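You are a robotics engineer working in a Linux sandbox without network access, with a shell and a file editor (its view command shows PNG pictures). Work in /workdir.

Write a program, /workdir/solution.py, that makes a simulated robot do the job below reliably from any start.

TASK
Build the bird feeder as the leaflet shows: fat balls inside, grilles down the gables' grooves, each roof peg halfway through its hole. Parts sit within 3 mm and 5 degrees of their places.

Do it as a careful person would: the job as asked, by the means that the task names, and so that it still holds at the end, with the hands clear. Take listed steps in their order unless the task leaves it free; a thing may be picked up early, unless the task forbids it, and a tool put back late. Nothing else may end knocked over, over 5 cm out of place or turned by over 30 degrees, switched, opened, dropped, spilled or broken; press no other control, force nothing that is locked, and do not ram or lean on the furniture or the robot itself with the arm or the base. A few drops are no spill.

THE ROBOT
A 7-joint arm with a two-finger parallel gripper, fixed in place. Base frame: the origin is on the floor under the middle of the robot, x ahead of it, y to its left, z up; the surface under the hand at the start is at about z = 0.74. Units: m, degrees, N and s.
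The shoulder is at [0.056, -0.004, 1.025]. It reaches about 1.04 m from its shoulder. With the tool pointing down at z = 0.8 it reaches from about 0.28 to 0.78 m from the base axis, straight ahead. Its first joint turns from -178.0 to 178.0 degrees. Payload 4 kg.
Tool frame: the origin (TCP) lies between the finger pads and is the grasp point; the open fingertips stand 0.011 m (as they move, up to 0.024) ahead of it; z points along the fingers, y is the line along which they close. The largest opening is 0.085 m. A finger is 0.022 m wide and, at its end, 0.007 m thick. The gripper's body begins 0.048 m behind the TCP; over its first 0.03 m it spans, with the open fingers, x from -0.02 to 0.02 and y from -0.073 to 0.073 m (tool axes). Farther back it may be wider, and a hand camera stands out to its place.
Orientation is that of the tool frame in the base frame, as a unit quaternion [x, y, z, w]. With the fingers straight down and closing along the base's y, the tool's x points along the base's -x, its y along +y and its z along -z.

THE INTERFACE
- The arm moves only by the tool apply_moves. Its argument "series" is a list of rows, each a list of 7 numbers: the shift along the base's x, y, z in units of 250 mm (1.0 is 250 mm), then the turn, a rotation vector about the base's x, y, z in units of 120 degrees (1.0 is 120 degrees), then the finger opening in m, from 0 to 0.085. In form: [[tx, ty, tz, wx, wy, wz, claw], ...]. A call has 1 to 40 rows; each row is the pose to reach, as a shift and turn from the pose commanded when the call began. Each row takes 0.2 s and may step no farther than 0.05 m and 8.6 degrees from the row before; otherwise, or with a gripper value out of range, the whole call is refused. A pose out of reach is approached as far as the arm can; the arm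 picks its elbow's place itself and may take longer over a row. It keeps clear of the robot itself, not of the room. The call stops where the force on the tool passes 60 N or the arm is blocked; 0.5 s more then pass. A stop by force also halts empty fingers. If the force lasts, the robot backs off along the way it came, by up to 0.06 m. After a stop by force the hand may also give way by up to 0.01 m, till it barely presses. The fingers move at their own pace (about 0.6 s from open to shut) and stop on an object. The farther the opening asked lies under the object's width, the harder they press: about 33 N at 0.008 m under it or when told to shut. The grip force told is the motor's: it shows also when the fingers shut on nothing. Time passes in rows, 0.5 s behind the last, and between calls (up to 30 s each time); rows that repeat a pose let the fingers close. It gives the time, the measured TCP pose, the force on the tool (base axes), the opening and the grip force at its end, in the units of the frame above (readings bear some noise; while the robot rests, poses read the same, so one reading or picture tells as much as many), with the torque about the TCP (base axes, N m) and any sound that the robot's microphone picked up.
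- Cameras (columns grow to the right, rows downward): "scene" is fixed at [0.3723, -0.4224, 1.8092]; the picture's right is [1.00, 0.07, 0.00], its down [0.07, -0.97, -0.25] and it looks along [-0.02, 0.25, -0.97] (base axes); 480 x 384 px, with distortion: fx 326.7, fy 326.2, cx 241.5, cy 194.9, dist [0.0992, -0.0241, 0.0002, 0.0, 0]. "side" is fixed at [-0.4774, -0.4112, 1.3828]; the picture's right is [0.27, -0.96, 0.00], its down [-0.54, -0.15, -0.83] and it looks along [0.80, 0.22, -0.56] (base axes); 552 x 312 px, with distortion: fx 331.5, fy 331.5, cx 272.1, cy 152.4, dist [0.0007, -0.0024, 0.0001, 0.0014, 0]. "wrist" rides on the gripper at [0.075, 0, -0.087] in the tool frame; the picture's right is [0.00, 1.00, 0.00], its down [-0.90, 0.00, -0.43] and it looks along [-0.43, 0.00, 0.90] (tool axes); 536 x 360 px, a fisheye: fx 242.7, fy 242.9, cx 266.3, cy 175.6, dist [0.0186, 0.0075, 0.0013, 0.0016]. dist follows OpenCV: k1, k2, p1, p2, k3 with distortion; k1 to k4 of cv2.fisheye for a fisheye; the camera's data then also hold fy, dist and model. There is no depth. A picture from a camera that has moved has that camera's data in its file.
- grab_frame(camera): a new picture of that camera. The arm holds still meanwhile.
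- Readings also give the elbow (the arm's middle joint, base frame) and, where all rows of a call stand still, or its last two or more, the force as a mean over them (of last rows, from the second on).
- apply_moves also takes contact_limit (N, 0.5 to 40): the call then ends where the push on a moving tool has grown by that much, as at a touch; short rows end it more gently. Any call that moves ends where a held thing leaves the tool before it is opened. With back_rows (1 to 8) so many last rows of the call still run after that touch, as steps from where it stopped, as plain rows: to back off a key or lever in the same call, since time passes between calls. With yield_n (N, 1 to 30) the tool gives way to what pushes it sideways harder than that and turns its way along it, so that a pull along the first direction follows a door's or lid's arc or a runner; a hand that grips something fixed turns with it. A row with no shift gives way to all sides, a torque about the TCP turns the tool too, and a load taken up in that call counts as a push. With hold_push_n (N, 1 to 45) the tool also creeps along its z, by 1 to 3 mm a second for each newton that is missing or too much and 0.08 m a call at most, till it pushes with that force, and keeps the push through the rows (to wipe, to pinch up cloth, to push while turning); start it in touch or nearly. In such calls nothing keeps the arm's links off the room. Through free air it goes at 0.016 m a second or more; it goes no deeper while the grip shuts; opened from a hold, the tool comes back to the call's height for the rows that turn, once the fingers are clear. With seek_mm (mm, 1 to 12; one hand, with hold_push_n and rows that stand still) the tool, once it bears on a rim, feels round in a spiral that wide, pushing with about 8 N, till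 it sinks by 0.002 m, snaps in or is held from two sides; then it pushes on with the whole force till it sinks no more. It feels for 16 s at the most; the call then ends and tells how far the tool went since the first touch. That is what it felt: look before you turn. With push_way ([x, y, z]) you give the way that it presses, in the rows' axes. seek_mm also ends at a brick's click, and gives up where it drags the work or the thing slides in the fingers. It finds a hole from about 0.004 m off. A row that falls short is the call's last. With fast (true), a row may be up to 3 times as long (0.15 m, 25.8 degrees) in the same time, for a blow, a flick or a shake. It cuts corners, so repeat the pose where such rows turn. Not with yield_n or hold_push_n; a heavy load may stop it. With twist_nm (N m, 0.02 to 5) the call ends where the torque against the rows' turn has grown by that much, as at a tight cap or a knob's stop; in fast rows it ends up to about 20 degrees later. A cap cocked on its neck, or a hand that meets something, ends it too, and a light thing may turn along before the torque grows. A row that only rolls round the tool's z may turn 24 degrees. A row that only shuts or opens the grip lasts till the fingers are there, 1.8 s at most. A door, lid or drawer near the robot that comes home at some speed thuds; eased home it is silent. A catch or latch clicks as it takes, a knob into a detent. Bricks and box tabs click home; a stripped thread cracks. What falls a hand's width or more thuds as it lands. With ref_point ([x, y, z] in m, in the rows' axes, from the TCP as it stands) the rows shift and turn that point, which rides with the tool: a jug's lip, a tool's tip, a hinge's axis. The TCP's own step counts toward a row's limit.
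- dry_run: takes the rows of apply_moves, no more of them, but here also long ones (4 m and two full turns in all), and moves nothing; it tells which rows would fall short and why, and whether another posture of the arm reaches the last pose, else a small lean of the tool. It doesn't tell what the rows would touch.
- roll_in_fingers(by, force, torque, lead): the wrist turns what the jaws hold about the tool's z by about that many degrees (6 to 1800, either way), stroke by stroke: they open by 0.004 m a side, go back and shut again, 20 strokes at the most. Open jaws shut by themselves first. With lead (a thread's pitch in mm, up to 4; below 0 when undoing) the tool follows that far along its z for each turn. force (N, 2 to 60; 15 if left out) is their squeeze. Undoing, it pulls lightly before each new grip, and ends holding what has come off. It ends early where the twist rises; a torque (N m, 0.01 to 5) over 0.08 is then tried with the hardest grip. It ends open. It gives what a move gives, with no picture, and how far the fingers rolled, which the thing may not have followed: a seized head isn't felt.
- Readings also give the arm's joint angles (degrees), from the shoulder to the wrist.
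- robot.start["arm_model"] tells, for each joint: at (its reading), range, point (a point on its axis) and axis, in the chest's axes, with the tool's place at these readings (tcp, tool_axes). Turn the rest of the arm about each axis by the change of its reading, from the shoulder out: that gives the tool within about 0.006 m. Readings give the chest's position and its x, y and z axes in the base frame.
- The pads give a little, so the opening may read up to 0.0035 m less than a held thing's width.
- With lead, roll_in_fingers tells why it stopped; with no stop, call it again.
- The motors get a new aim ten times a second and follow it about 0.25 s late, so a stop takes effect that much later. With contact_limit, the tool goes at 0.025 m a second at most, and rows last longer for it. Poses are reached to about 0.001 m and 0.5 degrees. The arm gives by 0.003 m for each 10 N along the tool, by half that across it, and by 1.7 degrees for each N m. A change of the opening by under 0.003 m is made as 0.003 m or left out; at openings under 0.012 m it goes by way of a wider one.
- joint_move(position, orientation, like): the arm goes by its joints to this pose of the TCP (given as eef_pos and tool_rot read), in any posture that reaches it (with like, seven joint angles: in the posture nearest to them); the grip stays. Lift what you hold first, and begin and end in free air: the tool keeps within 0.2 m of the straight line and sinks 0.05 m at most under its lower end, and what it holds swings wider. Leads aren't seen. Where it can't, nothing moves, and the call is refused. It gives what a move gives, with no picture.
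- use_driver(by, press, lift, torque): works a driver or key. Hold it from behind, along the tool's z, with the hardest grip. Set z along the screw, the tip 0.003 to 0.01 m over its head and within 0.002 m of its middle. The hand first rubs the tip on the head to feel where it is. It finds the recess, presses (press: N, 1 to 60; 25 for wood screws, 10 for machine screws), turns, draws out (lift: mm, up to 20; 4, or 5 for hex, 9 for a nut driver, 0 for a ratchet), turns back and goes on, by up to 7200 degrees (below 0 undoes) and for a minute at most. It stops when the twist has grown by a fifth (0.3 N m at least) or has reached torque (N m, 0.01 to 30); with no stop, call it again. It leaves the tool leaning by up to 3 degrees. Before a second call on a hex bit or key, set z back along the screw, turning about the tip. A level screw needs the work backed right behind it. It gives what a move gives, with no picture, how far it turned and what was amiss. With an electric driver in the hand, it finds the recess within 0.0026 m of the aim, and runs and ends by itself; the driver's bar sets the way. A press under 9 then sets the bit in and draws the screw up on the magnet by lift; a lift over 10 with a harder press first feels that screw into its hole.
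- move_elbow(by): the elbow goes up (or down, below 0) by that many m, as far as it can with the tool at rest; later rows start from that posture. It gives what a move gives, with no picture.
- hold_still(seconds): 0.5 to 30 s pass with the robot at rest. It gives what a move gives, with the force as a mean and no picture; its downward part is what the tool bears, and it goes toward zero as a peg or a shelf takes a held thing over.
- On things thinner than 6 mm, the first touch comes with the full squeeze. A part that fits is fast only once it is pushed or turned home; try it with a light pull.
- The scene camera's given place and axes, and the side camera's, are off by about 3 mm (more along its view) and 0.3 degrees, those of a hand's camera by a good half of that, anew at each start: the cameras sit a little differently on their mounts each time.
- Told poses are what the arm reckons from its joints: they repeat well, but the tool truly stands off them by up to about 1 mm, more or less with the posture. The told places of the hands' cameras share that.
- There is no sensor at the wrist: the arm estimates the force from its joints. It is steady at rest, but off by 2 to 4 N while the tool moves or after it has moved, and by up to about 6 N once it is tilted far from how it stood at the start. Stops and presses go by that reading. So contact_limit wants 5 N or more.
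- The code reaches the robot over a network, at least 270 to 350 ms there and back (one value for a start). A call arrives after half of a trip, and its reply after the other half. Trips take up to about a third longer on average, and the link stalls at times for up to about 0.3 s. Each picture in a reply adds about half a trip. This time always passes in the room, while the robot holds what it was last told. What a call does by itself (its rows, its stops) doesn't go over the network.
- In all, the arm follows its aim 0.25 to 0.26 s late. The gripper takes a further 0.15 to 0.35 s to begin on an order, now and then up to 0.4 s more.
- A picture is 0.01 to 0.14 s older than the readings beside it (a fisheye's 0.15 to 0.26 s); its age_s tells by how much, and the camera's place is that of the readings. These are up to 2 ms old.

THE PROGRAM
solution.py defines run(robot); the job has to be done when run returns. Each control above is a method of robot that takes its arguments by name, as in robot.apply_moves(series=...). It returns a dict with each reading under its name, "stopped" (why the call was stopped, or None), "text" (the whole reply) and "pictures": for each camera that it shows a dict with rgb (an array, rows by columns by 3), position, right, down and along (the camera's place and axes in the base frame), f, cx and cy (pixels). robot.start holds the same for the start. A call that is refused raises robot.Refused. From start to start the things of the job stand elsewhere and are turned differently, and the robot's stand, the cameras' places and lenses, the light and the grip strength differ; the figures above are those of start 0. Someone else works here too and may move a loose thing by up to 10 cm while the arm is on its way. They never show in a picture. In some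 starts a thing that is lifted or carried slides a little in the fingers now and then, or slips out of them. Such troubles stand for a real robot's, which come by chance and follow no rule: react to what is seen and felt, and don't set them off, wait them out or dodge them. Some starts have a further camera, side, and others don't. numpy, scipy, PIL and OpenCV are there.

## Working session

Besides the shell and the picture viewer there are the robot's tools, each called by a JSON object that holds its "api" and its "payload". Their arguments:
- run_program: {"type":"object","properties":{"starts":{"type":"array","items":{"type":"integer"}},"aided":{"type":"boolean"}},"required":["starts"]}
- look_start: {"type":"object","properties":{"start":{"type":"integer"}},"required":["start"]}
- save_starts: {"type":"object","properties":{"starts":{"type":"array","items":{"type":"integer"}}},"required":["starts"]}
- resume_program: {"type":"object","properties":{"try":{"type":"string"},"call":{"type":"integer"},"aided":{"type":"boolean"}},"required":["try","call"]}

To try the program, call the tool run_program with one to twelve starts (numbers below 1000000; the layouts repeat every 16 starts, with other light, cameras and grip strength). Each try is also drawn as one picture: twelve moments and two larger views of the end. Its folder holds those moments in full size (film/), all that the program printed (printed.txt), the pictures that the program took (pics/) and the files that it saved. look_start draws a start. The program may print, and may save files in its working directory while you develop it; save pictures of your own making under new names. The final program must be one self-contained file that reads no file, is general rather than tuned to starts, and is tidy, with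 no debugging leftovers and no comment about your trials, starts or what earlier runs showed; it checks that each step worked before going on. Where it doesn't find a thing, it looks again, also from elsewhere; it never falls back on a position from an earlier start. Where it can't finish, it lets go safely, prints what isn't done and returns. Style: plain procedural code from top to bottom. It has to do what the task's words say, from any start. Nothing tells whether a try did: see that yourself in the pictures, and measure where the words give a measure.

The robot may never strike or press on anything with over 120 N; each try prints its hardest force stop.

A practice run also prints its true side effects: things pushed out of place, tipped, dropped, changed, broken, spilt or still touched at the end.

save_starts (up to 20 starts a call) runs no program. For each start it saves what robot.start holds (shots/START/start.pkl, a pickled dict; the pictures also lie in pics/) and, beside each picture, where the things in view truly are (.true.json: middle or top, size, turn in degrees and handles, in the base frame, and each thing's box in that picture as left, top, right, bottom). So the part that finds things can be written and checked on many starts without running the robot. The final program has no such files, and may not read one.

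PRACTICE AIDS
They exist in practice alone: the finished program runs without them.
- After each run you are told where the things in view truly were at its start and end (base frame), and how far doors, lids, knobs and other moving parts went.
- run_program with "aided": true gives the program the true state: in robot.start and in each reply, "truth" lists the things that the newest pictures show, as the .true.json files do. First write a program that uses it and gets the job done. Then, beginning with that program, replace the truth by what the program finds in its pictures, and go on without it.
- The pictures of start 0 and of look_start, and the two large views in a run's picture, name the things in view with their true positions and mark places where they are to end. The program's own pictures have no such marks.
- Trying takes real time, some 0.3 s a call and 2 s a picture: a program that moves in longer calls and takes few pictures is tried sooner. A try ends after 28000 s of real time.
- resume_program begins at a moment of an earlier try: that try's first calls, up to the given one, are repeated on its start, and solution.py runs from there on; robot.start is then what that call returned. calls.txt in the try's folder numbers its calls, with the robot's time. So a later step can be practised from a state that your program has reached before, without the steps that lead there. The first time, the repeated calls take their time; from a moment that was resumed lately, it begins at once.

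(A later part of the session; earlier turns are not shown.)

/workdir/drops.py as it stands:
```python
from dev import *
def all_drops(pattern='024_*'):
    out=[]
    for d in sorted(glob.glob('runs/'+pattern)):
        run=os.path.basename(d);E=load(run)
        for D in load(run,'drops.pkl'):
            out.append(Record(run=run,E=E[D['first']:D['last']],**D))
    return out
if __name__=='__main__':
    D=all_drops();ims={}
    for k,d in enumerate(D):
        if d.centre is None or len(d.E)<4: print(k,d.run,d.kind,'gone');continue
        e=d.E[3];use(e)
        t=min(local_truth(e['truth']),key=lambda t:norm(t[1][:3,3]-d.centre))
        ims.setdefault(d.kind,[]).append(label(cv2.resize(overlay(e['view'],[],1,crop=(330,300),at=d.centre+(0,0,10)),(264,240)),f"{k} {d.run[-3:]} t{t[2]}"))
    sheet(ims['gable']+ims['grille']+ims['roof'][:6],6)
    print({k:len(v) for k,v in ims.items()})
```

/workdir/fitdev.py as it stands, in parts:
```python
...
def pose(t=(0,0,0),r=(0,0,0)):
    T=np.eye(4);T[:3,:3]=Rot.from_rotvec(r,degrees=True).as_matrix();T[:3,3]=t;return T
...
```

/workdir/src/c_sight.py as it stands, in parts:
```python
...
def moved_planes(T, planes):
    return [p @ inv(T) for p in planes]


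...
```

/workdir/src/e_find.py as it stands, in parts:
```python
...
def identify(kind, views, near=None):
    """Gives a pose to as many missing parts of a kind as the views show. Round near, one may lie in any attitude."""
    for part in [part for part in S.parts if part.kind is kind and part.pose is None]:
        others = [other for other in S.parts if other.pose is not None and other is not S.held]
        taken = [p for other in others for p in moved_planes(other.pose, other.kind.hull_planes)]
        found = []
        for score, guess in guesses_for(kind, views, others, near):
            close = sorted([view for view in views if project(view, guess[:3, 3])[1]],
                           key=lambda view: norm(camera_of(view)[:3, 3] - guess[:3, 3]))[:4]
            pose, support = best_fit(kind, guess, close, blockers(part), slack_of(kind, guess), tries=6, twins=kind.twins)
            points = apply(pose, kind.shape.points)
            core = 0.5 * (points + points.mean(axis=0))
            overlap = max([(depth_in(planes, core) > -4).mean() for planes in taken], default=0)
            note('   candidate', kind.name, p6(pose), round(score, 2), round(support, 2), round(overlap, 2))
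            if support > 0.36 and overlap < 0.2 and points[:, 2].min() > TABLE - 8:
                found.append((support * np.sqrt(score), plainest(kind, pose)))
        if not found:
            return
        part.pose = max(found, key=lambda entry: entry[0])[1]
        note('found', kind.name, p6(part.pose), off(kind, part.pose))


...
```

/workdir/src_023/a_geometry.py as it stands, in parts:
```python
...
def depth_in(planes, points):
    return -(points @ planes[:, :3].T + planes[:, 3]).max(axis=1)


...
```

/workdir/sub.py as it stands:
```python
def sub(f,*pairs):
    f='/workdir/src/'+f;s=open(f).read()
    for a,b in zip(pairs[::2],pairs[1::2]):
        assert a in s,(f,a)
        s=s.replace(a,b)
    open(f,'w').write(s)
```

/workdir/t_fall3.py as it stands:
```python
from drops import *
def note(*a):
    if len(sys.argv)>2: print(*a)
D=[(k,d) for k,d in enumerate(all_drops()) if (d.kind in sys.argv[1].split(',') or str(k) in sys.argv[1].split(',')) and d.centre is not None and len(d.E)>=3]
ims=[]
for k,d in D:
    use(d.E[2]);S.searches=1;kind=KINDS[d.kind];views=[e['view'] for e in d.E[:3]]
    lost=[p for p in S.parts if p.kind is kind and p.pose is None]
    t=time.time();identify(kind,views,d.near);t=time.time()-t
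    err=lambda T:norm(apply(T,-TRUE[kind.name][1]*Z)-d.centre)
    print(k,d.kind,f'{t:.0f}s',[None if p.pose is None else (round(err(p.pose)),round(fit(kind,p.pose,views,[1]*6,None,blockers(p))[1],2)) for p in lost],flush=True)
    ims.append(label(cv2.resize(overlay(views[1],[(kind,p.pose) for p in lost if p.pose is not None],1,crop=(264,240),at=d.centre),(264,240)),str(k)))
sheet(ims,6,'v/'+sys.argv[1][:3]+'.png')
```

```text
   candidate gable [-151.88   23.84   17.2    -0.12   -0.16  179.82] 0.99 0.49 0.0
   candidate gable [-143.03   -4.61    8.56  -17.29   -6.67    3.79] 0.99 0.25 0.0
   candidate gable [-151.93   23.21  109.49 -178.3    -0.1     0.08] 0.97 0.36 0.19
   candidate gable [-153.01   -1.05   19.97    0.59   27.17  176.76] 0.93 0.24 0.0
   candidate gable [-151.9    23.87   17.22    0.11   -0.07   -0.21] 0.91 0.56 0.0
found gable [-151.92   23.93   17.18    0.15   -0.06   -0.22] vs truth [-0.7  0.3  0.7] yaw 180 tilt 0
0 gable 14s [(1, (0.56))]
   candidate gable [-288.23   38.64   12.01    0.2     0.15    0.54] 1.0 0.49 0.0
   candidate gable [-290.17   12.85   -8.24    3.42   -0.21  176.19] 0.68 0.15 0.0
   candidate gable [-142.46   25.78   14.74    1.2     0.27   13.42] 0.66 0.32 0.0
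   candidate gable [-151.79   23.7    16.86    0.23    0.05   -0.22] 0.64 0.73 0.0
   candidate gable [-75.91 -15.93  17.21   0.29   2.92  54.73] 0.64 0.14 0.0
   candidate gable [-39.76 -19.63  -7.68  -0.21  -0.84  88.75] 0.64 0.17 0.0
   candidate gable [-122.97   10.09   15.66   -5.09   -0.47   86.21] 0.63 0.19 0.0
   candidate gable [-140.15   54.69   32.89   23.82  -41.21  121.33] 1.0 0.19 0.0
   candidate gable [-161.96   34.11  132.14   13.66  177.12   -1.33] 0.98 0.23 0.0
   candidate gable [-147.93   42.14   17.39    1.45  -14.14  152.36] 0.98 0.22 0.0
   candidate gable [-107.36  -19.54   98.06  -33.65 -113.24  -42.02] 0.97 0.17 0.0
   candidate gable [-151.78   23.74   16.82    0.11   -0.4   179.75] 0.97 0.56 0.0
   candidate gable [-143.75   25.9   123.38  -39.34 -168.94   -2.21] 0.96 0.18 0.0
   candidate gable [-155.64    3.06   40.78  -21.48   25.03   14.24] 0.96 0.14 0.0
found gable [-151.79   23.7    16.86    0.23    0.05   -0.22] vs truth [-0.5  0.1  0.4] yaw 180 tilt 0
   candidate gable [-288.23   38.64   12.01    0.2     0.15    0.54] 1.0 0.49 0.0
   candidate gable [-290.17   12.85   -8.24    3.42   -0.21  176.19] 0.68 0.15 0.0
   candidate gable [-151.74   23.69   16.89    0.22    0.     -0.25] 0.66 0.73 1.0
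   candidate gable [-151.8    23.7    16.88    0.22    0.05   -0.23] 0.64 0.73 1.0
   candidate gable [-92.84 -12.39  17.61  -0.88   1.15  68.2 ] 0.64 0.11 0.0
   candidate gable [-58.61   0.95  -6.4    1.16   0.88  74.94] 0.64 0.18 0.0
   candidate gable [-110.64    1.38    9.7    -3.1    -0.97   93.16] 0.63 0.22 0.0
   candidate gable [-238.63   44.22   22.17   59.72   -5.43 -165.86] 1.0 0.09 0.0
   candidate gable [-287.22    6.91   12.06  -23.66   -0.79    0.32] 0.9 0.2 0.0
   candidate gable [-298.69   74.66  -11.32   32.61   -0.04   21.76] 0.89 0.17 0.0
   candidate gable [-278.51    9.75  -15.21  -11.18   -8.45    8.31] 0.88 0.21 0.0
   candidate gable [-281.25   41.03   12.39    1.65   -7.24    8.63] 0.88 0.22 0.0
   candidate gable [-242.38   47.9    14.55   79.99   21.7  -139.82] 0.87 0.09 0.0
   candidate gable [-288.07   38.6    12.01    0.18    0.07    0.55] 0.83 0.49 0.0
found gable [-288.23   38.64   12.01    0.2     0.15    0.54] vs truth [-0.5  0.7  1.5] yaw 0 tilt 0
1 gable 25s [(137, (0.73)), (2, (0.49))]
   candidate grille [-167.19  -37.29    4.89   -3.03   -4.05   91.66] 1.0 0.25 0.0
   candidate grille [-265.19  -77.41    4.16    0.5    -6.19  179.25] 0.93 0.38 0.0
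   candidate grille [-170.83  -27.52   20.03    4.08  -11.6    91.67] 0.91 0.25 0.0
   candidate grille [-256.03  -74.7     4.91    1.31    0.1     0.08] 0.89 0.38 0.0
   candidate grille [-168.4   -23.55   15.36    5.63   -9.75   91.16] 0.85 0.23 0.0
   candidate grille [-267.5   -76.96    5.8     0.21    7.53 -179.69] 0.78 0.4 0.0
   candidate grille [-168.32  -34.75    4.95   -5.29   -5.64   90.72] 0.71 0.27 0.0
   candidate grille [-249.01   61.62  -15.98  -90.61   -7.58  -14.78] 1.0 0.34 0.0
   candidate grille [-251.19   59.33   -6.34   11.27  129.25 -122.01] 0.99 0.49 0.0
   candidate grille [-242.72   60.83   -9.89   -1.59  118.42  130.89] 0.96 0.35 0.0
   candidate grille [-128.13    2.09  -19.47  -68.31   61.62  -77.34] 0.94 0.44 1.0
   candidate grille [-128.77    2.71  -16.35   71.03  -79.95  -59.71] 0.94 0.36 1.0
   candidate grille [-284.71   54.27   -0.71  141.32   -1.28    0.17] 0.93 0.37 0.0
   candidate grille [-127.8     3.03  -27.27  -72.33  -62.63   74.33] 0.92 0.39 0.5
found grille [-251.19   59.33   -6.34   11.27  129.25 -122.01] vs truth [  3.5 139.4 -38.3] yaw 176 tilt 12
4 grille 23s [(145, (0.48))]
   candidate gable [-143.62   81.76  -20.42    5.08   -4.57   89.01] 1.0 0.23 0.0
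   candidate gable [-299.85   58.4     6.09    0.27   -1.56   -0.01] 0.91 0.26 0.75
   candidate gable [-163.     13.54  -19.36   -1.79    3.09   86.69] 0.87 0.11 0.0
   candidate gable [-313.22   63.44   -7.54    1.32   -0.72  101.74] 0.86 0.15 0.5
   candidate gable [-51.49  34.73 -20.93   0.47   0.78  74.28] 0.85 0.11 0.0
   candidate gable [-120.28   43.5   -17.89    2.09    1.07  176.93] 0.85 0.14 0.0
   candidate gable [-185.52   45.71  -20.5    -0.21   -0.35 -179.99] 0.8 0.13 0.0
   candidate gable [-193.03   44.89    9.33 -106.22   12.35 -134.13] 1.0 0.54 0.03
   candidate gable [-193.06   44.9     9.41 -106.37   12.25 -134.16] 1.0 0.54 0.03
   candidate gable [-193.04   44.89    9.45 -106.34   12.34 -134.07] 0.98 0.54 0.03
   candidate gable [-94.16  47.63  31.38   0.82 -92.03   6.82] 0.95 0.18 0.0
   candidate gable [-106.01   52.25   52.43  -12.87  -99.32    5.4 ] 0.94 0.17 0.0
   candidate gable [ -93.02   37.85   31.26   -5.83 -103.49   -4.3 ] 0.94 0.19 0.0
   candidate gable [-192.9    44.78    7.84 -105.25   11.48 -135.47] 0.93 0.52 0.03
found gable [-193.03   44.89    9.33 -106.22   12.35 -134.13] vs truth [-60.4   1.4  47.8] yaw 3 tilt 76
9 gable 13s [(1, (0.54))]
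   candidate gable [-112.09   58.9    -9.78   -0.02    0.14   63.38] 1.0 0.21 0.16
   candidate gable [-143.86   78.     -6.25   -0.49   -1.95   83.24] 0.97 0.15 0.0
   candidate gable [-174.07   55.28  -21.23    0.39    0.97  120.36] 0.93 0.11 0.0
   candidate gable [-142.42  -29.05  -18.8     0.26    2.11   80.06] 0.91 0.16 0.0
   candidate gable [-133.92  -13.9    -8.95    0.75    1.87  137.78] 0.9 0.15 0.0
   candidate gable [-186.74   -8.93  -19.89   -1.76   -0.82   51.74] 0.89 0.1 0.0
   candidate gable [-185.91   19.05  -20.32    0.41    0.82   17.08] 0.86 0.14 0.0
   candidate gable [-198.84   17.37   36.39 -116.1   -14.17 -126.77] 1.0 0.23 0.0
   candidate gable [-198.23   41.08   22.34 -110.76    4.63 -133.84] 0.98 0.34 0.0
   candidate gable [-191.47   18.26   61.64 -130.63    0.38  -99.45] 0.98 0.18 0.0
   candidate gable [-197.95   52.63   37.8    29.68   84.    -42.21] 0.97 0.31 0.0
   candidate gable [-162.09  -20.74   49.75  -83.95  -45.37  -85.48] 0.96 0.15 0.0
   candidate gable [-96.54  48.04  35.01  -4.76 -81.29  17.4 ] 0.96 0.17 0.0
   candidate gable [-140.3   -26.21   30.02  -51.02  -87.44  -35.66] 0.96 0.18 0.0
10 gable 15s [None, None]
   candidate grille [-272.1   -21.98   14.3    -0.01   -2.26   -0.87] 1.0 0.32 0.0
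   candidate grille [-277.12  -74.84   29.06   15.54   -1.08 -178.  ] 0.79 0.29 0.0
   candidate grille [-263.77  -22.32    4.29   -0.72   -0.05  179.53] 0.76 0.47 0.0
   candidate grille [-264.15  -22.29    4.16    0.16   -1.     -0.25] 0.75 0.46 0.0
   candidate grille [-258.16  -22.15   14.76   -0.05   -1.77   -1.01] 0.72 0.33 0.0
   candidate grille [-275.41  -55.     40.63   -1.87    0.69   -0.12] 0.66 0.29 0.0
   candidate grille [-264.31  -22.28    3.2     0.24   -0.74   -0.05] 0.65 0.47 0.0
   candidate grille [-262.15  -47.48   15.35 -134.04   -6.23  -16.61] 1.0 0.53 0.0
   candidate grille [-222.06  -47.43    3.65   47.34   -2.04    1.19] 0.93 0.28 0.0
   candidate grille [-136.   -183.99  -11.92  -45.81  -74.31   34.97] 0.87 0.32 0.0
   candidate grille [-258.23  -48.14   -1.84 -131.05   -1.89   -4.81] 0.82 0.46 0.0
   candidate grille [-131.1  -175.9     0.12   92.37   40.83   94.32] 0.81 0.29 0.0
   candidate grille [-289.86   63.83  -18.02  107.32   -6.99    4.1 ] 0.8 0.41 0.0
   candidate grille [-262.75  -54.63   18.46   63.08  -15.72    9.17] 0.78 0.65 0.0
found grille [-262.75  -54.63   18.46   63.08  -15.72    9.17] vs truth [ 0.4  0.5 -0.5] yaw -1 tilt 64
11 grille 25s [(1, (0.64))]
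   candidate gable [-131.13   -9.63   12.34    3.11   -1.49   -3.34] 1.0 0.35 0.0
   candidate gable [-132.73  -14.23    9.91   -1.69  -11.97  176.94] 0.87 0.39 0.0
   candidate gable [-312.8    54.89   -7.82   -0.25   -0.65   19.33] 0.82 0.31 0.31
   candidate gable [-370.18   68.94  -17.93   -1.57   -0.43   86.71] 0.78 0.52 0.0
   candidate gable [-317.91   59.64   18.57    0.35   -0.45   83.63] 0.78 0.18 0.25
   candidate gable [-128.17   12.85   17.43   -5.33    1.64  178.13] 0.77 0.2 0.0
   candidate gable [-326.2    23.13  -18.8    -0.41    0.12   91.04] 0.76 0.25 0.12
   candidate gable [-128.      9.01   13.86   -4.67  -28.87  174.64] 1.0 0.62 0.0
   candidate gable [-127.93    9.22   13.86   -4.74  -29.08  174.63] 0.99 0.62 0.0
   candidate gable [-138.02  -47.58  113.69 -140.88    3.44   -6.28] 0.98 0.3 0.0
   candidate gable [-141.4   -91.85   53.67   -2.81  128.01  113.97] 0.94 0.25 0.0
   candidate gable [-128.      9.16   13.81   -4.65  -29.02  174.6 ] 0.92 0.61 0.0
   candidate gable [-134.69  -31.36  110.5  -153.85    4.08   -4.68] 0.91 0.42 0.0
   candidate gable [-128.14   18.53   52.91   -7.04  -82.41  156.33] 0.9 0.23 0.0
found gable [-128.      9.01   13.86   -4.67  -28.87  174.64] vs truth [ 3.2 20.3  2.4] yaw -0 tilt 19
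14 gable 13s [(1, (0.62))]
   candidate gable [ -29.18   67.75   12.2    -3.08   -2.3  -179.47] 1.0 0.34 0.0
   candidate gable [-29.82  70.69  -3.07  -2.15   2.21  -0.27] 0.87 0.36 0.0
   candidate gable [-153.17  -34.04   14.83    2.56    0.53   86.28] 0.81 0.21 0.0
   candidate gable [-133.69   -8.94   14.12    3.45    0.63   -1.17] 0.75 0.26 0.0
   candidate gable [-33.65 106.11 -15.14  -1.29   3.71  -3.6 ] 0.73 0.25 0.0
   candidate gable [-160.94    7.66  -12.36    0.29    4.53  116.09] 0.73 0.23 0.0
   candidate gable [-181.38  -45.37  -20.79   -0.68    1.33   73.3 ] 0.72 0.24 0.16
   candidate gable [-145.16   32.34   30.36   53.1   -39.2    51.19] 1.0 0.24 0.0
   candidate gable [-145.02   39.43    3.6    56.19  -35.04   41.37] 0.99 0.24 0.0
   candidate gable [-148.13   39.83   13.71   70.14  -56.96   38.64] 0.98 0.23 0.06
   candidate gable [-135.96   27.93   13.38   50.85  -27.43   17.54] 0.98 0.28 0.0
   candidate gable [-153.66  -47.25   97.16 -126.29  -47.36  -34.71] 0.97 0.22 0.0
   candidate gable [-138.2    28.     13.88   63.95  -44.04   20.24] 0.97 0.26 0.03
   candidate gable [-130.12   13.12    8.31   24.51  -13.13    6.65] 0.97 0.4 0.0
found gable [-130.12   13.12    8.31   24.51  -13.13    6.65] vs truth [ 1.1 24.4 -3.2] yaw -173 tilt 19
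   candidate gable [ -29.18   67.75   12.2    -3.08   -2.3  -179.47] 1.0 0.34 0.0
   candidate gable [-29.82  70.69  -3.07  -2.15   2.21  -0.27] 0.87 0.36 0.0
   candidate gable [-163.68  -32.69   13.4     6.28    1.92   86.93] 0.81 0.24 0.5
   candidate gable [-138.83  -12.64   14.97    4.75    3.01   -1.56] 0.75 0.3 0.41
   candidate gable [-33.65 106.11 -15.14  -1.29   3.71  -3.6 ] 0.73 0.25 0.0
   candidate gable [-159.8     5.72  -15.33    2.8     6.17  123.82] 0.73 0.3 0.56
   candidate gable [-182.3   -40.85  -21.44    1.25    2.22   90.53] 0.72 0.3 0.12
   candidate gable [ -27.66   38.89   65.49 -112.35   -0.25    1.01] 1.0 0.67 0.0
   candidate gable [-29.18   7.19  15.46 -66.24   0.02  -0.28] 0.97 0.34 0.0
   candidate gable [ -27.21   98.26   89.21   -0.61 -175.14   35.08] 0.97 0.41 0.38
   candidate gable [ -27.66   38.89   65.5  -112.35   -0.25    1.02] 0.94 0.67 0.0
   candidate gable [ -27.27  102.56   85.42   -0.11 -169.53   55.58] 0.93 0.34 0.19
   candidate gable [-29.11 151.65  88.1  112.77   3.9   -3.14] 0.93 0.34 0.0
   candidate gable [-30.01 144.23  20.06  63.99   1.16   1.1 ] 0.92 0.42 0.0
found gable [ -27.66   38.89   65.49 -112.35   -0.25    1.01] vs truth [  0.4 -57.3  87. ] yaw -0 tilt 113
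15 gable 25s [(160, (0.45)), (1, (0.66))]
   candidate grille [-170.9    -5.62   16.51   -9.6     6.44   88.08] 1.0 0.29 0.0
   candidate grille [-182.37  -23.49    4.12   -2.75   -0.57   83.41] 0.81 0.3 0.0
   candidate grille [-161.11   -7.8     1.66    1.53   -1.89  134.09] 0.75 0.3 0.25
   candidate grille [-173.77   35.32    4.38   -0.49   -0.21   91.28] 0.74 0.24 0.0
   candidate grille [-174.05  -25.77    2.84   -1.02   -0.71   83.49] 0.71 0.33 0.0
   candidate grille [-191.66   23.34    9.74   12.03   -7.15  133.76] 0.7 0.27 0.12
   candidate grille [-261.64    7.03    4.37   -2.07   -0.74   -1.67] 0.65 0.26 0.0
   candidate grille [-205.51  -12.11    3.    -87.71   36.62  -39.41] 1.0 0.63 0.12
   candidate grille [-205.44  -12.09    3.03  -87.61   36.69  -39.4 ] 0.94 0.63 0.12
   candidate grille [-205.49  -12.03    2.95   42.49  101.89   94.37] 0.91 0.63 0.12
   candidate grille [-205.46  -12.      2.98  -88.22   36.8   -39.39] 0.89 0.63 0.12
   candidate grille [-204.76  -11.28    3.13   45.91  110.06   86.1 ] 0.77 0.57 0.25
   candidate grille [-198.    -20.04    4.91  -87.27   55.2   -18.09] 0.77 0.36 0.25
   candidate grille [-205.44  -12.      3.07   42.52  101.82   94.4 ] 0.75 0.63 0.12
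found grille [-205.51  -12.11    3.    -87.71   36.62  -39.41] vs truth [0.9 0.7 1. ] yaw -0 tilt 90
17 grille 26s [(2, (0.63))]
   candidate grille [-159.69 -102.34    3.24   -2.84    2.16  140.85] 1.0 0.36 0.0
< truncated lines 192-726 >
...date perch [   3.99 -139.82   -9.27   -3.07    0.04  179.77] 0.68 0.56 0.5
   candidate perch [-164.73 -139.75  -10.1    -0.01    0.26    0.06] 0.67 0.36 0.0
   candidate perch [ -81.72 -139.72  -12.37    0.33 -161.25   79.23] 1.0 0.67 0.0
   candidate perch [ -81.49 -139.78  -12.75    0.96 -113.38  139.04] 0.97 0.67 0.0
   candidate perch [ -81.86 -139.66  -11.7    -0.28 -114.89 -138.41] 0.93 0.67 0.0
   candidate perch [ -81.8  -139.8   -12.54    0.21 -162.15   77.49] 0.93 0.67 0.0
   candidate perch [ -81.53 -139.84  -12.57   90.81    0.63   -0.6 ] 0.92 0.68 0.0
   candidate perch [ -62.   -139.39  -11.11    1.93  121.12 -131.23] 0.91 0.52 0.0
   candidate perch [-114.39 -139.86  -12.97  -93.83    2.03    1.8 ] 0.9 0.49 0.0
found perch [ -81.97 -139.82  -13.05    0.     -0.05    0.05] vs truth [ 0.2  0.4 -4. ] yaw -0 tilt 11
32 perch 11s [(4, (0.67))]
   candidate roof [ 66.57 -26.32  47.55  -0.34 -11.82 137.82] 1.0 0.64 0.0
   candidate roof [ 82.49 -27.05  15.16  -1.66   1.11 131.81] 0.91 0.17 0.3
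   candidate roof [ 53.78 -22.54  15.34   7.52  -1.28 139.6 ] 0.84 0.21 0.3
   candidate roof [ 78.81 -85.3   37.75  -2.71  -0.94  47.33] 0.77 0.12 0.0
   candidate roof [ 75.88  -7.28  45.94  -3.61   0.34 153.36] 0.74 0.15 0.05
   candidate roof [  0.68 -16.49  37.69   2.1   -2.13  48.64] 0.73 0.16 0.0
   candidate roof [ 62.65 -58.52   3.52  -5.8   -5.06 121.38] 0.72 0.14 0.5
   candidate roof [ 76.18 -20.87 -19.7   63.81 167.35  14.49] 1.0 0.61 0.75
   candidate roof [ 65.72 -29.33   2.07 137.86 -57.49  -0.42] 1.0 0.31 0.4
   candidate roof [ 73.34 -13.58  -8.05  62.77 164.31  22.34] 1.0 0.54 0.65
   candidate roof [ 75.01 -19.38 -18.69  63.65 167.02  15.11] 0.99 0.62 0.7
   candidate roof [  72.92  -16.31  -15.47 -157.97   60.02   -2.78] 0.99 0.6 0.75
   candidate roof [  69.86  -14.91  -18.27 -159.18   60.61   -1.32] 0.99 0.6 0.8
   candidate roof [  72.57  -16.11  -15.69 -158.14   60.05   -2.75] 0.98 0.61 0.75
found roof [ 66.57 -26.32  47.55  -0.34 -11.82 137.82] vs truth [-0.4 -1.6 -1.4] yaw -1 tilt 9
33 roof 13s [(1, (0.64))]
   candidate roof [183.86  11.3   39.69  -5.82   3.22  99.46] 1.0 0.14 0.0
   candidate roof [-103.44  -62.37   37.88   -0.21    1.08  102.1 ] 0.98 0.12 0.1
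   candidate roof [222.92   6.79  37.21  -0.93  -6.94 105.42] 0.97 0.18 0.0
   candidate roof [162.61  -6.1   45.     3.8    0.95  95.91] 0.94 0.12 0.0
   candidate roof [267.88 -38.77   1.22  -3.15  -7.03 104.09] 0.91 0.13 0.0
   candidate roof [201.47  36.5   38.81  -0.9   -3.52 132.64] 0.88 0.12 0.0
   candidate roof [236.11  37.11  12.92  -3.09  -5.88 107.89] 0.87 0.16 0.0
   candidate roof [ 53.9   20.78  34.45   7.33 176.36 -16.21] 1.0 0.19 0.0
   candidate roof [ 28.18  30.4   19.22   8.54 173.04  14.39] 0.99 0.2 0.2
   candidate roof [ 44.44  28.87  16.86  18.74 159.51  -6.36] 0.99 0.18 0.2
   candidate roof [ 74.06  28.01  23.51   8.74 168.96  22.29] 0.99 0.2 0.2
   candidate roof [ 63.85  18.85  39.48   7.08 176.14 -21.55] 0.98 0.19 0.2
   candidate roof [ 49.5   24.87  24.77   6.45 177.46   2.19] 0.98 0.18 0.0
   candidate roof [ 32.91  24.17  27.54  18.21 159.77  -3.18] 0.98 0.18 0.1
36 roof 11s [None]
   candidate peanut cup [ 99.66 -15.03  -3.93  40.72  45.06 -86.76] 1.0 0.02 0.79
   candidate peanut cup [ 92.84 -28.01  19.88 -99.11  35.49  27.35] 0.7 0.17 0.83
   candidate peanut cup [108.  10. -21.   0.   0.   0.] 0.6 0.0 1.0
   candidate peanut cup [ 91.47 -24.18  32.87 -62.42  39.05  44.  ] 0.5 0.13 0.92
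   candidate peanut cup [ 106.95  -36.05    1.64   58.98   30.33 -130.04] 0.43 0.03 0.54
   candidate peanut cup [  13.13 -112.31   -9.68    1.26   -1.31 -101.09] 0.33 0.33 0.0
   candidate peanut cup [ 94.38 -55.2   22.27  24.93 -16.79   8.26] 0.27 0.04 0.4
   candidate peanut cup [ 96.4  -15.75  20.01  11.12 105.29  42.16] 1.0 0.36 0.69
   candidate peanut cup [100.52 -15.21  -4.13 -92.43 -35.9   -2.11] 0.97 0.0 0.75
   candidate peanut cup [105.3   -8.48 -12.66 147.46  -6.78   1.69] 0.83 0.0 1.0
   candidate peanut cup [ 98.15 -27.7   13.09  63.47 -82.61  99.38] 0.82 0.2 0.6
   candidate peanut cup [ 95.56 -28.48  18.06 -64.24  95.06 102.74] 0.81 0.21 0.71
   candidate peanut cup [ 105.61   -8.12  -12.86  -30.15 -112.99   70.18] 0.7 0.0 1.0
   candidate peanut cup [  96.59  -10.95    8.94 -138.99  -58.61   63.  ] 0.67 0.3 0.73
37 peanut cup 15s [None]
   candidate perch [ -82.72 -141.81  -12.65   -0.     -0.49    0.07] 1.0 0.69 0.0
   candidate perch [-111.74 -142.13  -15.08   -0.01    1.13   -0.32] 0.84 0.54 0.0
   candidate perch [ -54.57 -142.15  -16.61    1.29   -0.03 -179.84] 0.83 0.51 0.0
   candidate perch [-136.02 -141.74  -10.71   -0.03    1.68   -0.43] 0.76 0.44 0.0
   candidate perch [ -34.92 -141.78  -10.39    2.18   -0.03 -179.9 ] 0.73 0.52 0.0
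   candidate perch [   2.8  -141.75   -9.26    3.72    0.02 -179.71] 0.64 0.55 0.5
   candidate perch [-166.5  -141.82  -15.65    0.      0.14   -0.45] 0.64 0.37 0.0
   candidate perch [ -82.38 -141.79  -13.06 -103.9     0.01    0.07] 1.0 0.69 0.0
   candidate perch [ -82.28 -141.81  -12.93   71.05    0.26   -0.16] 0.94 0.69 0.0
   candidate perch [ -82.29 -141.8   -12.87    0.2  -165.97   69.07] 0.94 0.69 0.0
   candidate perch [ -81.93 -142.04  -13.35    0.02 -178.37   15.58] 0.92 0.7 0.0
   candidate perch [ -82.76 -141.74  -12.8    -0.77  126.79  127.35] 0.91 0.69 0.0
   candidate perch [ -82.94 -141.85  -12.56 -108.41   -0.71   -0.8 ] 0.91 0.7 0.0
   candidate perch [ -81.71 -141.9   -12.74 -105.45    1.01    1.16] 0.89 0.7 0.0
found perch [ -82.38 -141.79  -13.06   -0.      0.05    0.03] vs truth [ 0.6 -0.  -4.1] yaw -0 tilt 45
38 perch 11s [(4, (0.69))]
   candidate roof peg [ -11.1  -141.54  -11.1    -0.01   -0.05    1.38] 1.0 0.61 0.0
   candidate roof peg [ -72.46 -141.66   -8.8    -0.06    0.85   -0.18] 0.94 0.54 0.0
   candidate roof peg [ -39.5  -141.39   -8.67   -0.     -0.03    0.76] 0.93 0.55 0.0
   candidate roof peg [ 61.99 -61.45  -9.25  -0.1    0.2   53.83] 0.91 0.04 1.0
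   candidate roof peg [ -93.66 -145.22  -22.35    0.01   -0.73    2.01] 0.87 0.48 0.0
   candidate roof peg [-153.34 -141.8    -9.83    0.01    0.74   -1.19] 0.79 0.6 0.0
   candidate roof peg [-116.41 -141.77   -8.93   -0.03    0.68   -0.9 ] 0.74 0.59 0.0
   candidate roof peg [ -11.18 -141.6   -11.21   -3.9   -24.23 -177.3 ] 1.0 0.6 0.0
   candidate roof peg [ -10.93 -141.77  -12.13  -20.02   -3.13    1.38] 0.97 0.62 0.0
   candidate roof peg [ -22.98 -141.92  -11.58  -27.33  -83.32 -151.32] 0.92 0.49 0.0
   candidate roof peg [ -38.81 -141.71   -9.53  -38.64    2.97    0.82] 0.88 0.55 0.0
   candidate roof peg [ -10.91 -141.71  -11.84  -31.13   -3.83    1.24] 0.87 0.63 0.0
   candidate roof peg [ -30.95 -141.66   -9.76   60.3    -6.78    6.7 ] 0.84 0.52 0.0
   candidate roof peg [ -39.26 -141.89  -10.89    1.63 -114.15 -139.16] 0.82 0.55 0.0
found roof peg [ -11.1  -141.54  -11.1     0.     -0.05    1.38] vs truth [-90.7  45.3  -2.1] yaw 1 tilt 0
39 roof peg 10s [(119, (0.61))]
   candidate perch [ -3.63 -13.37   2.44  -0.04   1.19  -0.23] 1.0 0.73 0.62
   candidate perch [ 24. -14. -19.   0.   0.   0.] 0.84 0.0 1.0
   candidate perch [-32.   -14.   -19.     0.     0.   178.26] 0.83 0.0 1.0
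   candidate perch [ 43.35 -13.34   5.24  -1.46   0.03 179.9 ] 0.76 0.51 0.19
   candidate perch [-54.91 -13.     6.47  -0.02   1.33  -0.23] 0.76 0.49 0.1
   candidate perch [ 81.07 -13.47   5.95   0.53   0.   179.86] 0.64 0.41 0.1
   candidate perch [-75.12 -18.65 -31.12   0.03  -1.06   2.78] 0.64 0.06 0.15
   candidate perch [  -3.6   -13.36    2.58    1.05 -134.43  118.03] 1.0 0.74 0.67
   candidate perch [  -3.54  -13.34    2.61 -149.34    0.8     1.72] 0.98 0.74 0.62
   candidate perch [  -3.52  -13.35    2.56    1.15 -137.95  113.61] 0.96 0.74 0.65
   candidate perch [  -3.8   -13.23    2.69 -110.47    0.82    0.77] 0.96 0.74 0.62
   candidate perch [  -3.55  -13.31    2.65 -143.14    0.92    1.66] 0.9 0.74 0.62
   candidate perch [  -3.6   -13.43    2.26    1.04 -139.72  111.53] 0.9 0.74 0.71
   candidate perch [-36.49 -12.88   8.33 -90.51   2.55   1.95] 0.84 0.55 0.06
found perch [-36.49 -12.88   8.33   0.01   2.86  -0.39] vs truth [-32.3   0.2   3.3] yaw -0 tilt 0
42 perch 10s [(32, (0.55))]
   candidate roof [260.65 -45.58  17.43  -2.75  -2.14  72.32] 1.0 0.73 0.0
   candidate roof [293.92 -66.27  35.05   4.    -3.86  68.88] 0.81 0.14 0.0
   candidate roof [260.68 -45.57  17.29  -2.71  -2.07  72.32] 0.64 0.73 0.0
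   candidate roof [315.97 -17.81  14.21  -5.15  -7.68 158.08] 0.64 0.11 0.0
   candidate roof [266.12 -28.47  17.34  -3.22  -1.33  72.3 ] 0.61 0.42 0.0
   candidate roof [ 283.31 -117.38    2.3    -2.47   -4.58  163.87] 0.6 0.12 0.0
   candidate roof [239.89 -33.02  13.84  -7.59  -2.58  56.43] 0.59 0.2 0.0
   candidate roof [260.66 -45.5   17.43  -2.84  -2.09  72.31] 1.0 0.74 0.0
   candidate roof [ 260.66  -45.52   17.43    2.28   -3.06 -107.63] 0.99 0.73 0.0
   candidate roof [260.6  -45.61  17.53  -2.78  -2.21  72.32] 0.99 0.73 0.0
   candidate roof [267.42 -47.26  -3.09 -81.41 148.18  19.61] 0.98 0.15 0.0
   candidate roof [260.66 -45.52  17.43  -2.81  -2.09  72.32] 0.98 0.74 0.0
   candidate roof [ 259.26  -25.16    7.69   63.66 -160.22  -23.15] 0.98 0.1 0.0
   candidate roof [ 260.65  -45.51   17.45    2.26   -3.06 -107.63] 0.98 0.74 0.0
found roof [260.66 -45.5   17.43  -2.84  -2.09  72.31] vs truth [-0.2  0.2 -0.6] yaw 0 tilt 3
43 roof 15s [(1, (0.73))]
   candidate roof [268.2   -7.45  13.92   0.26  -0.11  92.34] 1.0 0.75 0.0
   candidate roof [276.43  -6.34  13.53   4.54   5.25  97.22] 0.72 0.38 0.0
   candidate roof [251.87  -3.58  11.56  -6.17  -0.79  81.26] 0.6 0.28 0.0
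   candidate roof [309.89  50.7    1.34  -0.26   1.14 176.8 ] 0.6 0.17 0.0
   candidate roof [225.66 -65.81   0.49   2.27  -0.54  -3.04] 0.59 0.17 0.0
   candidate roof [268.23  -7.46  13.82   0.31  -0.07  92.34] 0.56 0.75 0.0
   candidate roof [268.23  -7.47  13.9    0.33  -0.08  92.34] 0.55 0.75 0.0
   candidate roof [268.19  -7.42  13.93   0.22  -0.12  92.34] 1.0 0.75 0.0
   candidate roof [268.21  -7.45  13.95   0.26  -0.12  92.34] 1.0 0.75 0.0
   candidate roof [268.18  -7.45  13.94   0.23  -0.14  92.34] 0.99 0.75 0.0
   candidate roof [268.19  -7.42  13.93   0.1    0.22 -87.66] 0.97 0.75 0.0
   candidate roof [268.19  -7.4   13.93   0.2   -0.09  92.34] 0.97 0.75 0.0
   candidate roof [268.2   -7.41  13.96   0.1    0.22 -87.66] 0.97 0.75 0.0
   candidate roof [268.19  -7.34  13.98   0.05   0.16 -87.66] 0.97 0.75 0.0
found roof [268.19  -7.42  13.93   0.22  -0.12  92.34] vs truth [ 0.6 -0.2 -0.1] yaw 0 tilt 0
46 roof 16s [(1, (0.75))]
   candidate peanut cup [ 100.      6.    -16.   -119.98   14.46  119.98] 1.0 0.0 1.0
   candidate peanut cup [ 92.79 -16.59  -3.25  -8.15  74.26   9.88] 0.91 0.19 0.79
   candidate peanut cup [ 67.8  -26.22  22.15  47.96 -34.65  11.13] 0.7 0.07 0.15
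   candidate peanut cup [  81.98   -4.6    22.04 -140.71    1.73  109.9 ] 0.67 0.04 0.62
   candidate peanut cup [ 100.     34.    -16.    124.29    6.31 -124.29] 0.65 0.0 1.0
   candidate peanut cup [ 104.     58.    -16.    118.94   16.28 -118.94] 0.56 0.0 1.0
   candidate peanut cup [  99.75  -41.99   18.09   16.2    64.95 -102.4 ] 0.46 0.07 0.38
47 peanut cup 9s [None]
   candidate roof peg [  4.53 -95.35 -21.29   3.19  -0.57 158.34] 1.0 0.62 0.0
   candidate roof peg [  27.34 -103.26  -20.15   -0.91    0.1   163.28] 0.56 0.24 0.0
   candidate roof peg [390.57 -69.82   6.84  -1.2    0.81 130.24] 0.48 0.35 0.0
   candidate roof peg [-16.73 -87.58 -27.88  -1.15   0.11 157.25] 0.45 0.4 0.19
   candidate roof peg [-83.65  46.85   6.28   0.26  -0.25  92.58] 0.43 0.22 0.5
   candidate roof peg [-17.83 183.15 -19.92  -0.88   0.1  169.16] 0.39 0.18 0.0
   candidate roof peg [-377.15  -45.86   -8.78    0.01   -0.01   30.85] 0.39 0.16 0.0
   candidate roof peg [  4.42 -95.12 -20.07 -96.42  25.    -9.81] 1.0 0.64 0.0
   candidate roof peg [   4.22  -95.43  -22.94 -102.34   10.03  -23.68] 0.99 0.61 0.0
   candidate roof peg [  4.21 -94.75 -18.1   34.45   2.07 -24.43] 0.86 0.64 0.0
   candidate roof peg [  2.12 -93.01 -12.93 -73.45 -23.09 -36.15] 0.64 0.52 0.0
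   candidate roof peg [  1.8  -95.85 -26.99  16.59 -88.21 102.25] 0.57 0.52 0.0
   candidate roof peg [  21.13 -100.73  -16.28  -65.16  -94.31  -60.39] 0.41 0.52 0.0
   candidate roof peg [ 11.92 -97.44 -15.12 -38.36  48.95  -6.42] 0.38 0.51 0.0
found roof peg [  4.42 -95.12 -20.07   1.52   7.66 -22.47] vs truth [ 1.  -0.4 -1.1] yaw -1 tilt 123
48 roof peg 10s [(2, (0.63))]
   candidate perch [ -64.49 -119.96  -22.54   -0.06    0.    179.98] 1.0 0.77 0.0
   candidate perch [ -81.85 -120.44  -25.05    0.75   -0.   -179.92] 0.85 0.59 0.0
   candidate perch [ -32.58 -120.48  -25.22    0.9    -0.01 -179.59] 0.8 0.57 0.0
   candidate perch [-113.08 -119.4   -19.14   -0.07    1.13   -0.18] 0.78 0.55 0.0
   candidate perch [  -6.35 -119.47  -19.67    0.05    0.    179.94] 0.73 0.56 0.0
   candidate perch [  27.87 -119.37  -19.5     2.16   -0.01 -179.73] 0.68 0.47 0.0
   candidate perch [-146.93 -119.4   -18.74   -0.07    1.29   -0.08] 0.67 0.47 0.0
   candidate perch [ -64.4  -119.9   -22.19 -116.92    0.11    0.08] 1.0 0.77 0.0
   candidate perch [ -64.52 -121.11  -27.05  -85.3     3.65    1.95] 0.99 0.64 0.0
   candidate perch [ -64.63 -119.89  -22.16    0.29  141.49 -110.78] 0.92 0.77 0.0
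   candidate perch [-109.98 -119.53  -20.31  -80.88    1.47    0.76] 0.9 0.58 0.0
   candidate perch [ -13.25 -119.36  -19.31    0.59  -86.63  157.45] 0.89 0.57 0.0
   candidate perch [ -64.65 -119.91  -22.25    0.6    -1.34 -179.95] 0.89 0.77 0.0
   candidate perch [ -64.78 -119.86  -21.89    0.63  116.45 -136.68] 0.88 0.76 0.0
found perch [ -64.4  -119.9   -22.19    0.      0.1    -0.05] vs truth [-0.7  0.5 -3.2] yaw -0 tilt 34
50 perch 12s [(3, (0.76))]
   candidate roof [168.57   6.76  28.97   6.04   6.71  49.21] 1.0 0.72 0.0
   candidate roof [155.27  -0.36   3.42  -5.11  -4.27  50.92] 0.78 0.3 0.4
   candidate roof [168.59   6.74  29.02   6.11   6.73  49.21] 0.74 0.72 0.0
   candidate roof [134.71   1.14   3.67   3.4   -2.94  36.59] 0.66 0.17 0.6
   candidate roof [134.75  31.79  42.    -2.9   -1.47  49.44] 0.61 0.2 0.0
   candidate roof [ 88.66  -4.84  14.38  -8.71  -0.89 141.06] 0.6 0.16 0.4
   candidate roof [194.14 108.35  12.93  -0.15   2.78 139.01] 0.59 0.18 0.0
   candidate roof [ 168.62    6.79   28.96   -8.26    7.39 -130.38] 1.0 0.72 0.0
   candidate roof [ 168.62    6.77   28.98   -8.27    7.42 -130.38] 1.0 0.72 0.0
   candidate roof [168.6    6.78  28.96   6.07   6.77  49.21] 0.99 0.72 0.0
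   candidate roof [ 168.67    6.84   29.03   -8.35    7.37 -130.38] 0.99 0.72 0.0
   candidate roof [168.32   3.53 -12.99 152.35  64.4   16.34] 0.98 0.32 0.4
   candidate roof [128.16  38.05  -8.83 162.16  74.97  -5.79] 0.98 0.31 0.5
   candidate roof [ 168.62    6.79   28.98   -8.27    7.39 -130.38] 0.97 0.72 0.0
found roof [ 168.62    6.77   28.98   -8.27    7.42 -130.38] vs truth [ 1.5 -0.1 -2. ] yaw 179 tilt 9
51 roof 15s [(2, (0.72))]
```

```bash
cd /workdir && sed -i 's/^def note(\*a):$/import dev\ndef quiet(*a):/; s/^D=\[/dev.note=quiet\nD=[/' t_fall3.py; cat /tmp/a.txt /tmp/b.txt | sed 's/np.float64//g' | grep -v "candidate\|^found" | tr '\n' ';'
```

```text
0 gable 14s [(1, (0.56))];1 gable 25s [(137, (0.73)), (2, (0.49))];4 grille 23s [(145, (0.48))];9 gable 13s [(1, (0.54))];10 gable 15s [None, None];11 grille 25s [(1, (0.64))];14 gable 13s [(1, (0.62))];15 gable 25s [(160, (0.45)), (1, (0.66))];17 grille 26s [(2, (0.63))];18 grille 48s [(103, (0.73)), (1, (0.62))];22 gable 12s [(335, (0.52))];23 gable 24s [(1, (0.53)), None];26 gable 11s [(1, (0.59))];27 gable 26s [(91, (0.69)), (1, (0.57))];30 gable 12s [(1, (0.49))];31 gable 23s [(143, (0.53)), (0, (0.51))];34 grille 28s [(1, (0.71))];35 grille 50s [(48, (0.7)), (356, (0.62))];40 gable 13s [(1, (0.57))];41 gable 25s [(91, (0.73)), (1, (0.54))];44 grille 21s [(1, (0.65))];2 perch 11s [(33, (0.58))];3 roof 16s [(1, (0.75))];5 roof 14s [None];6 peanut cup 21s [(5, (0.7))];7 perch 11s [(2, (0.69))];8 roof peg 10s [(160, (0.52))];12 perch 11s [(3, (0.78))];13 roof 15s [(1, (0.74))];16 roof 17s [(1, (0.78))];19 roof 13s [None];20 peanut cup 20s [(3, (0.68))];21 perch 11s [(3, (0.7))];24 perch 11s [(2, (0.84))];25 roof 15s [(1, (0.74))];28 perch 10s [(3, (0.81))];29 roof 17s [(0, (0.74))];32 perch 11s [(4, (0.67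))];33 roof 13s [(1, (0.64))];36 roof 11s [None];37 peanut cup 15s [None];38 perch 11s [(4, (0.69))];39 roof peg 10s [(119, (0.61))];42 perch 10s [(32, (0.55))];43 roof 15s [(1, (0.73))];46 roof 16s [(1, (0.75))];47 peanut cup 9s [None];48 roof peg 10s [(2, (0.63))];50 perch 12s [(3, (0.76))];51 roof 15s [(2, (0.72))];
```

```bash
cd /workdir && cat > /tmp/e1.py <<'E'
from sub import sub
sub('e_find.py',
'''        taken = [p for other in others for p in moved_planes(other.pose, other.kind.hull_planes)]
''','''        taken = [planes - (0, 0, 0, 4 if other.kind.colour == kind.colour else 0)
                 for other in others for planes in moved_planes(other.pose, other.kind.hull_planes)]
''',
'(depth_in(planes, core) > -4)','(depth_in(planes, core) > 0)',
'''            if support > 0.36 and overlap''','''            score /= 1 if near is None else 1 + (norm((pose[:3, 3] - near)[:2]) / 220) ** 2
            if support > 0.36 and overlap''')
E
python /tmp/e1.py; (OMP_NUM_THREADS=1 python t_fall3.py 22,35,45,49,4 > /tmp/a.txt 2>&1 &) ; OMP_NUM_THREADS=1 python t_fall3.py 2,42,5,19,36 > /tmp/b.txt 2>&1; sleep 60; cat /tmp/a.txt /tmp/b.txt | sed 's/np.float64//g' | cut -c1-200 | head -20; python - <<'E'
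import cv2,numpy as np
a=cv2.imread('/workdir/v/22,.png');b=cv2.imread('/workdir/v/2,4.png');cv2.imwrite('/workdir/v/o.png',np.vstack([a,b]))
E
```

```text
4 grille 107s [(145, (0.48))]
22 gable 12s [(1, (0.45))]
35 grille 49s [(48, (0.72)), (14, (0.56))]

   candidate grille [-88.69 -48.7    3.97  -1.5   -0.91  -0.2 ] 0.94 0.46 0.5
   candidate grille [-69.77 263.36  40.6    1.09  -0.19  -0.9 ] 0.9 0.39 0.0
   candidate grille [-88.98 -51.82   3.82  -2.21  -1.06  -2.24] 0.88 0.46 0.5
   candidate grille [-64.79 -54.52   4.15  -2.08  -1.78  -1.61] 0.87 0.51 0.5
   candidate grille [-167.05  149.13   15.61    1.41    4.16   98.52] 0.84 0.36 0.0
   candidate grille [120.39 268.12  16.11  -1.03   0.92   0.02] 0.83 0.44 0.0
   candidate grille [-82.82 -12.08  -4.22  -1.78 142.12 108.36] 1.0 0.56 1.0
   candidate grille [-79.82 -11.35   1.49 -87.57  -3.    -3.55] 0.99 0.38 0.62
   candidate grille [ -92.04 -151.72    9.98  -28.65 -143.64   50.96] 0.98 0.29 0.25
   candidate grille [-79.59  -3.24 -17.12 -90.92   9.11   9.54] 0.97 0.56 1.0
   candidate grille [-82.3  -39.92 -13.27  91.06  -7.03   6.03] 0.97 0.35 1.0
   candidate grille [ -91.33 -138.33   17.48  126.76  -40.71  -56.87] 0.96 0.28 0.0
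   candidate grille [ -99.17  -11.09   21.39   29.26  105.03 -119.6 ] 0.94 0.28 0.38
found grille [120.39 268.12  16.11  -1.03   0.92   0.02] vs truth [ 91.6 187.9  14.1] yaw 91 tilt 90
   candidate grille [-89.15 -47.25   3.71   0.31  -0.48  -0.54] 1.0 0.45 0.5
   candidate grille [-88.69 -48.7    3.97  -1.5   -0.91  -0.2 ] 0.94 0.46 0.5[ WARN:0@0.025] global loadsave.cpp:275 findDecoder imread_('/workdir/v/22,.png'): can't open/read file: check file path/integrity
Traceback (most recent call last):
  File "<stdin>", line 2, in <module>
ValueError: all the input arrays must have same number of dimensions, but the array at index 0 has 2 dimension(s) and the array at index 1 has 3 dimension(s)
```

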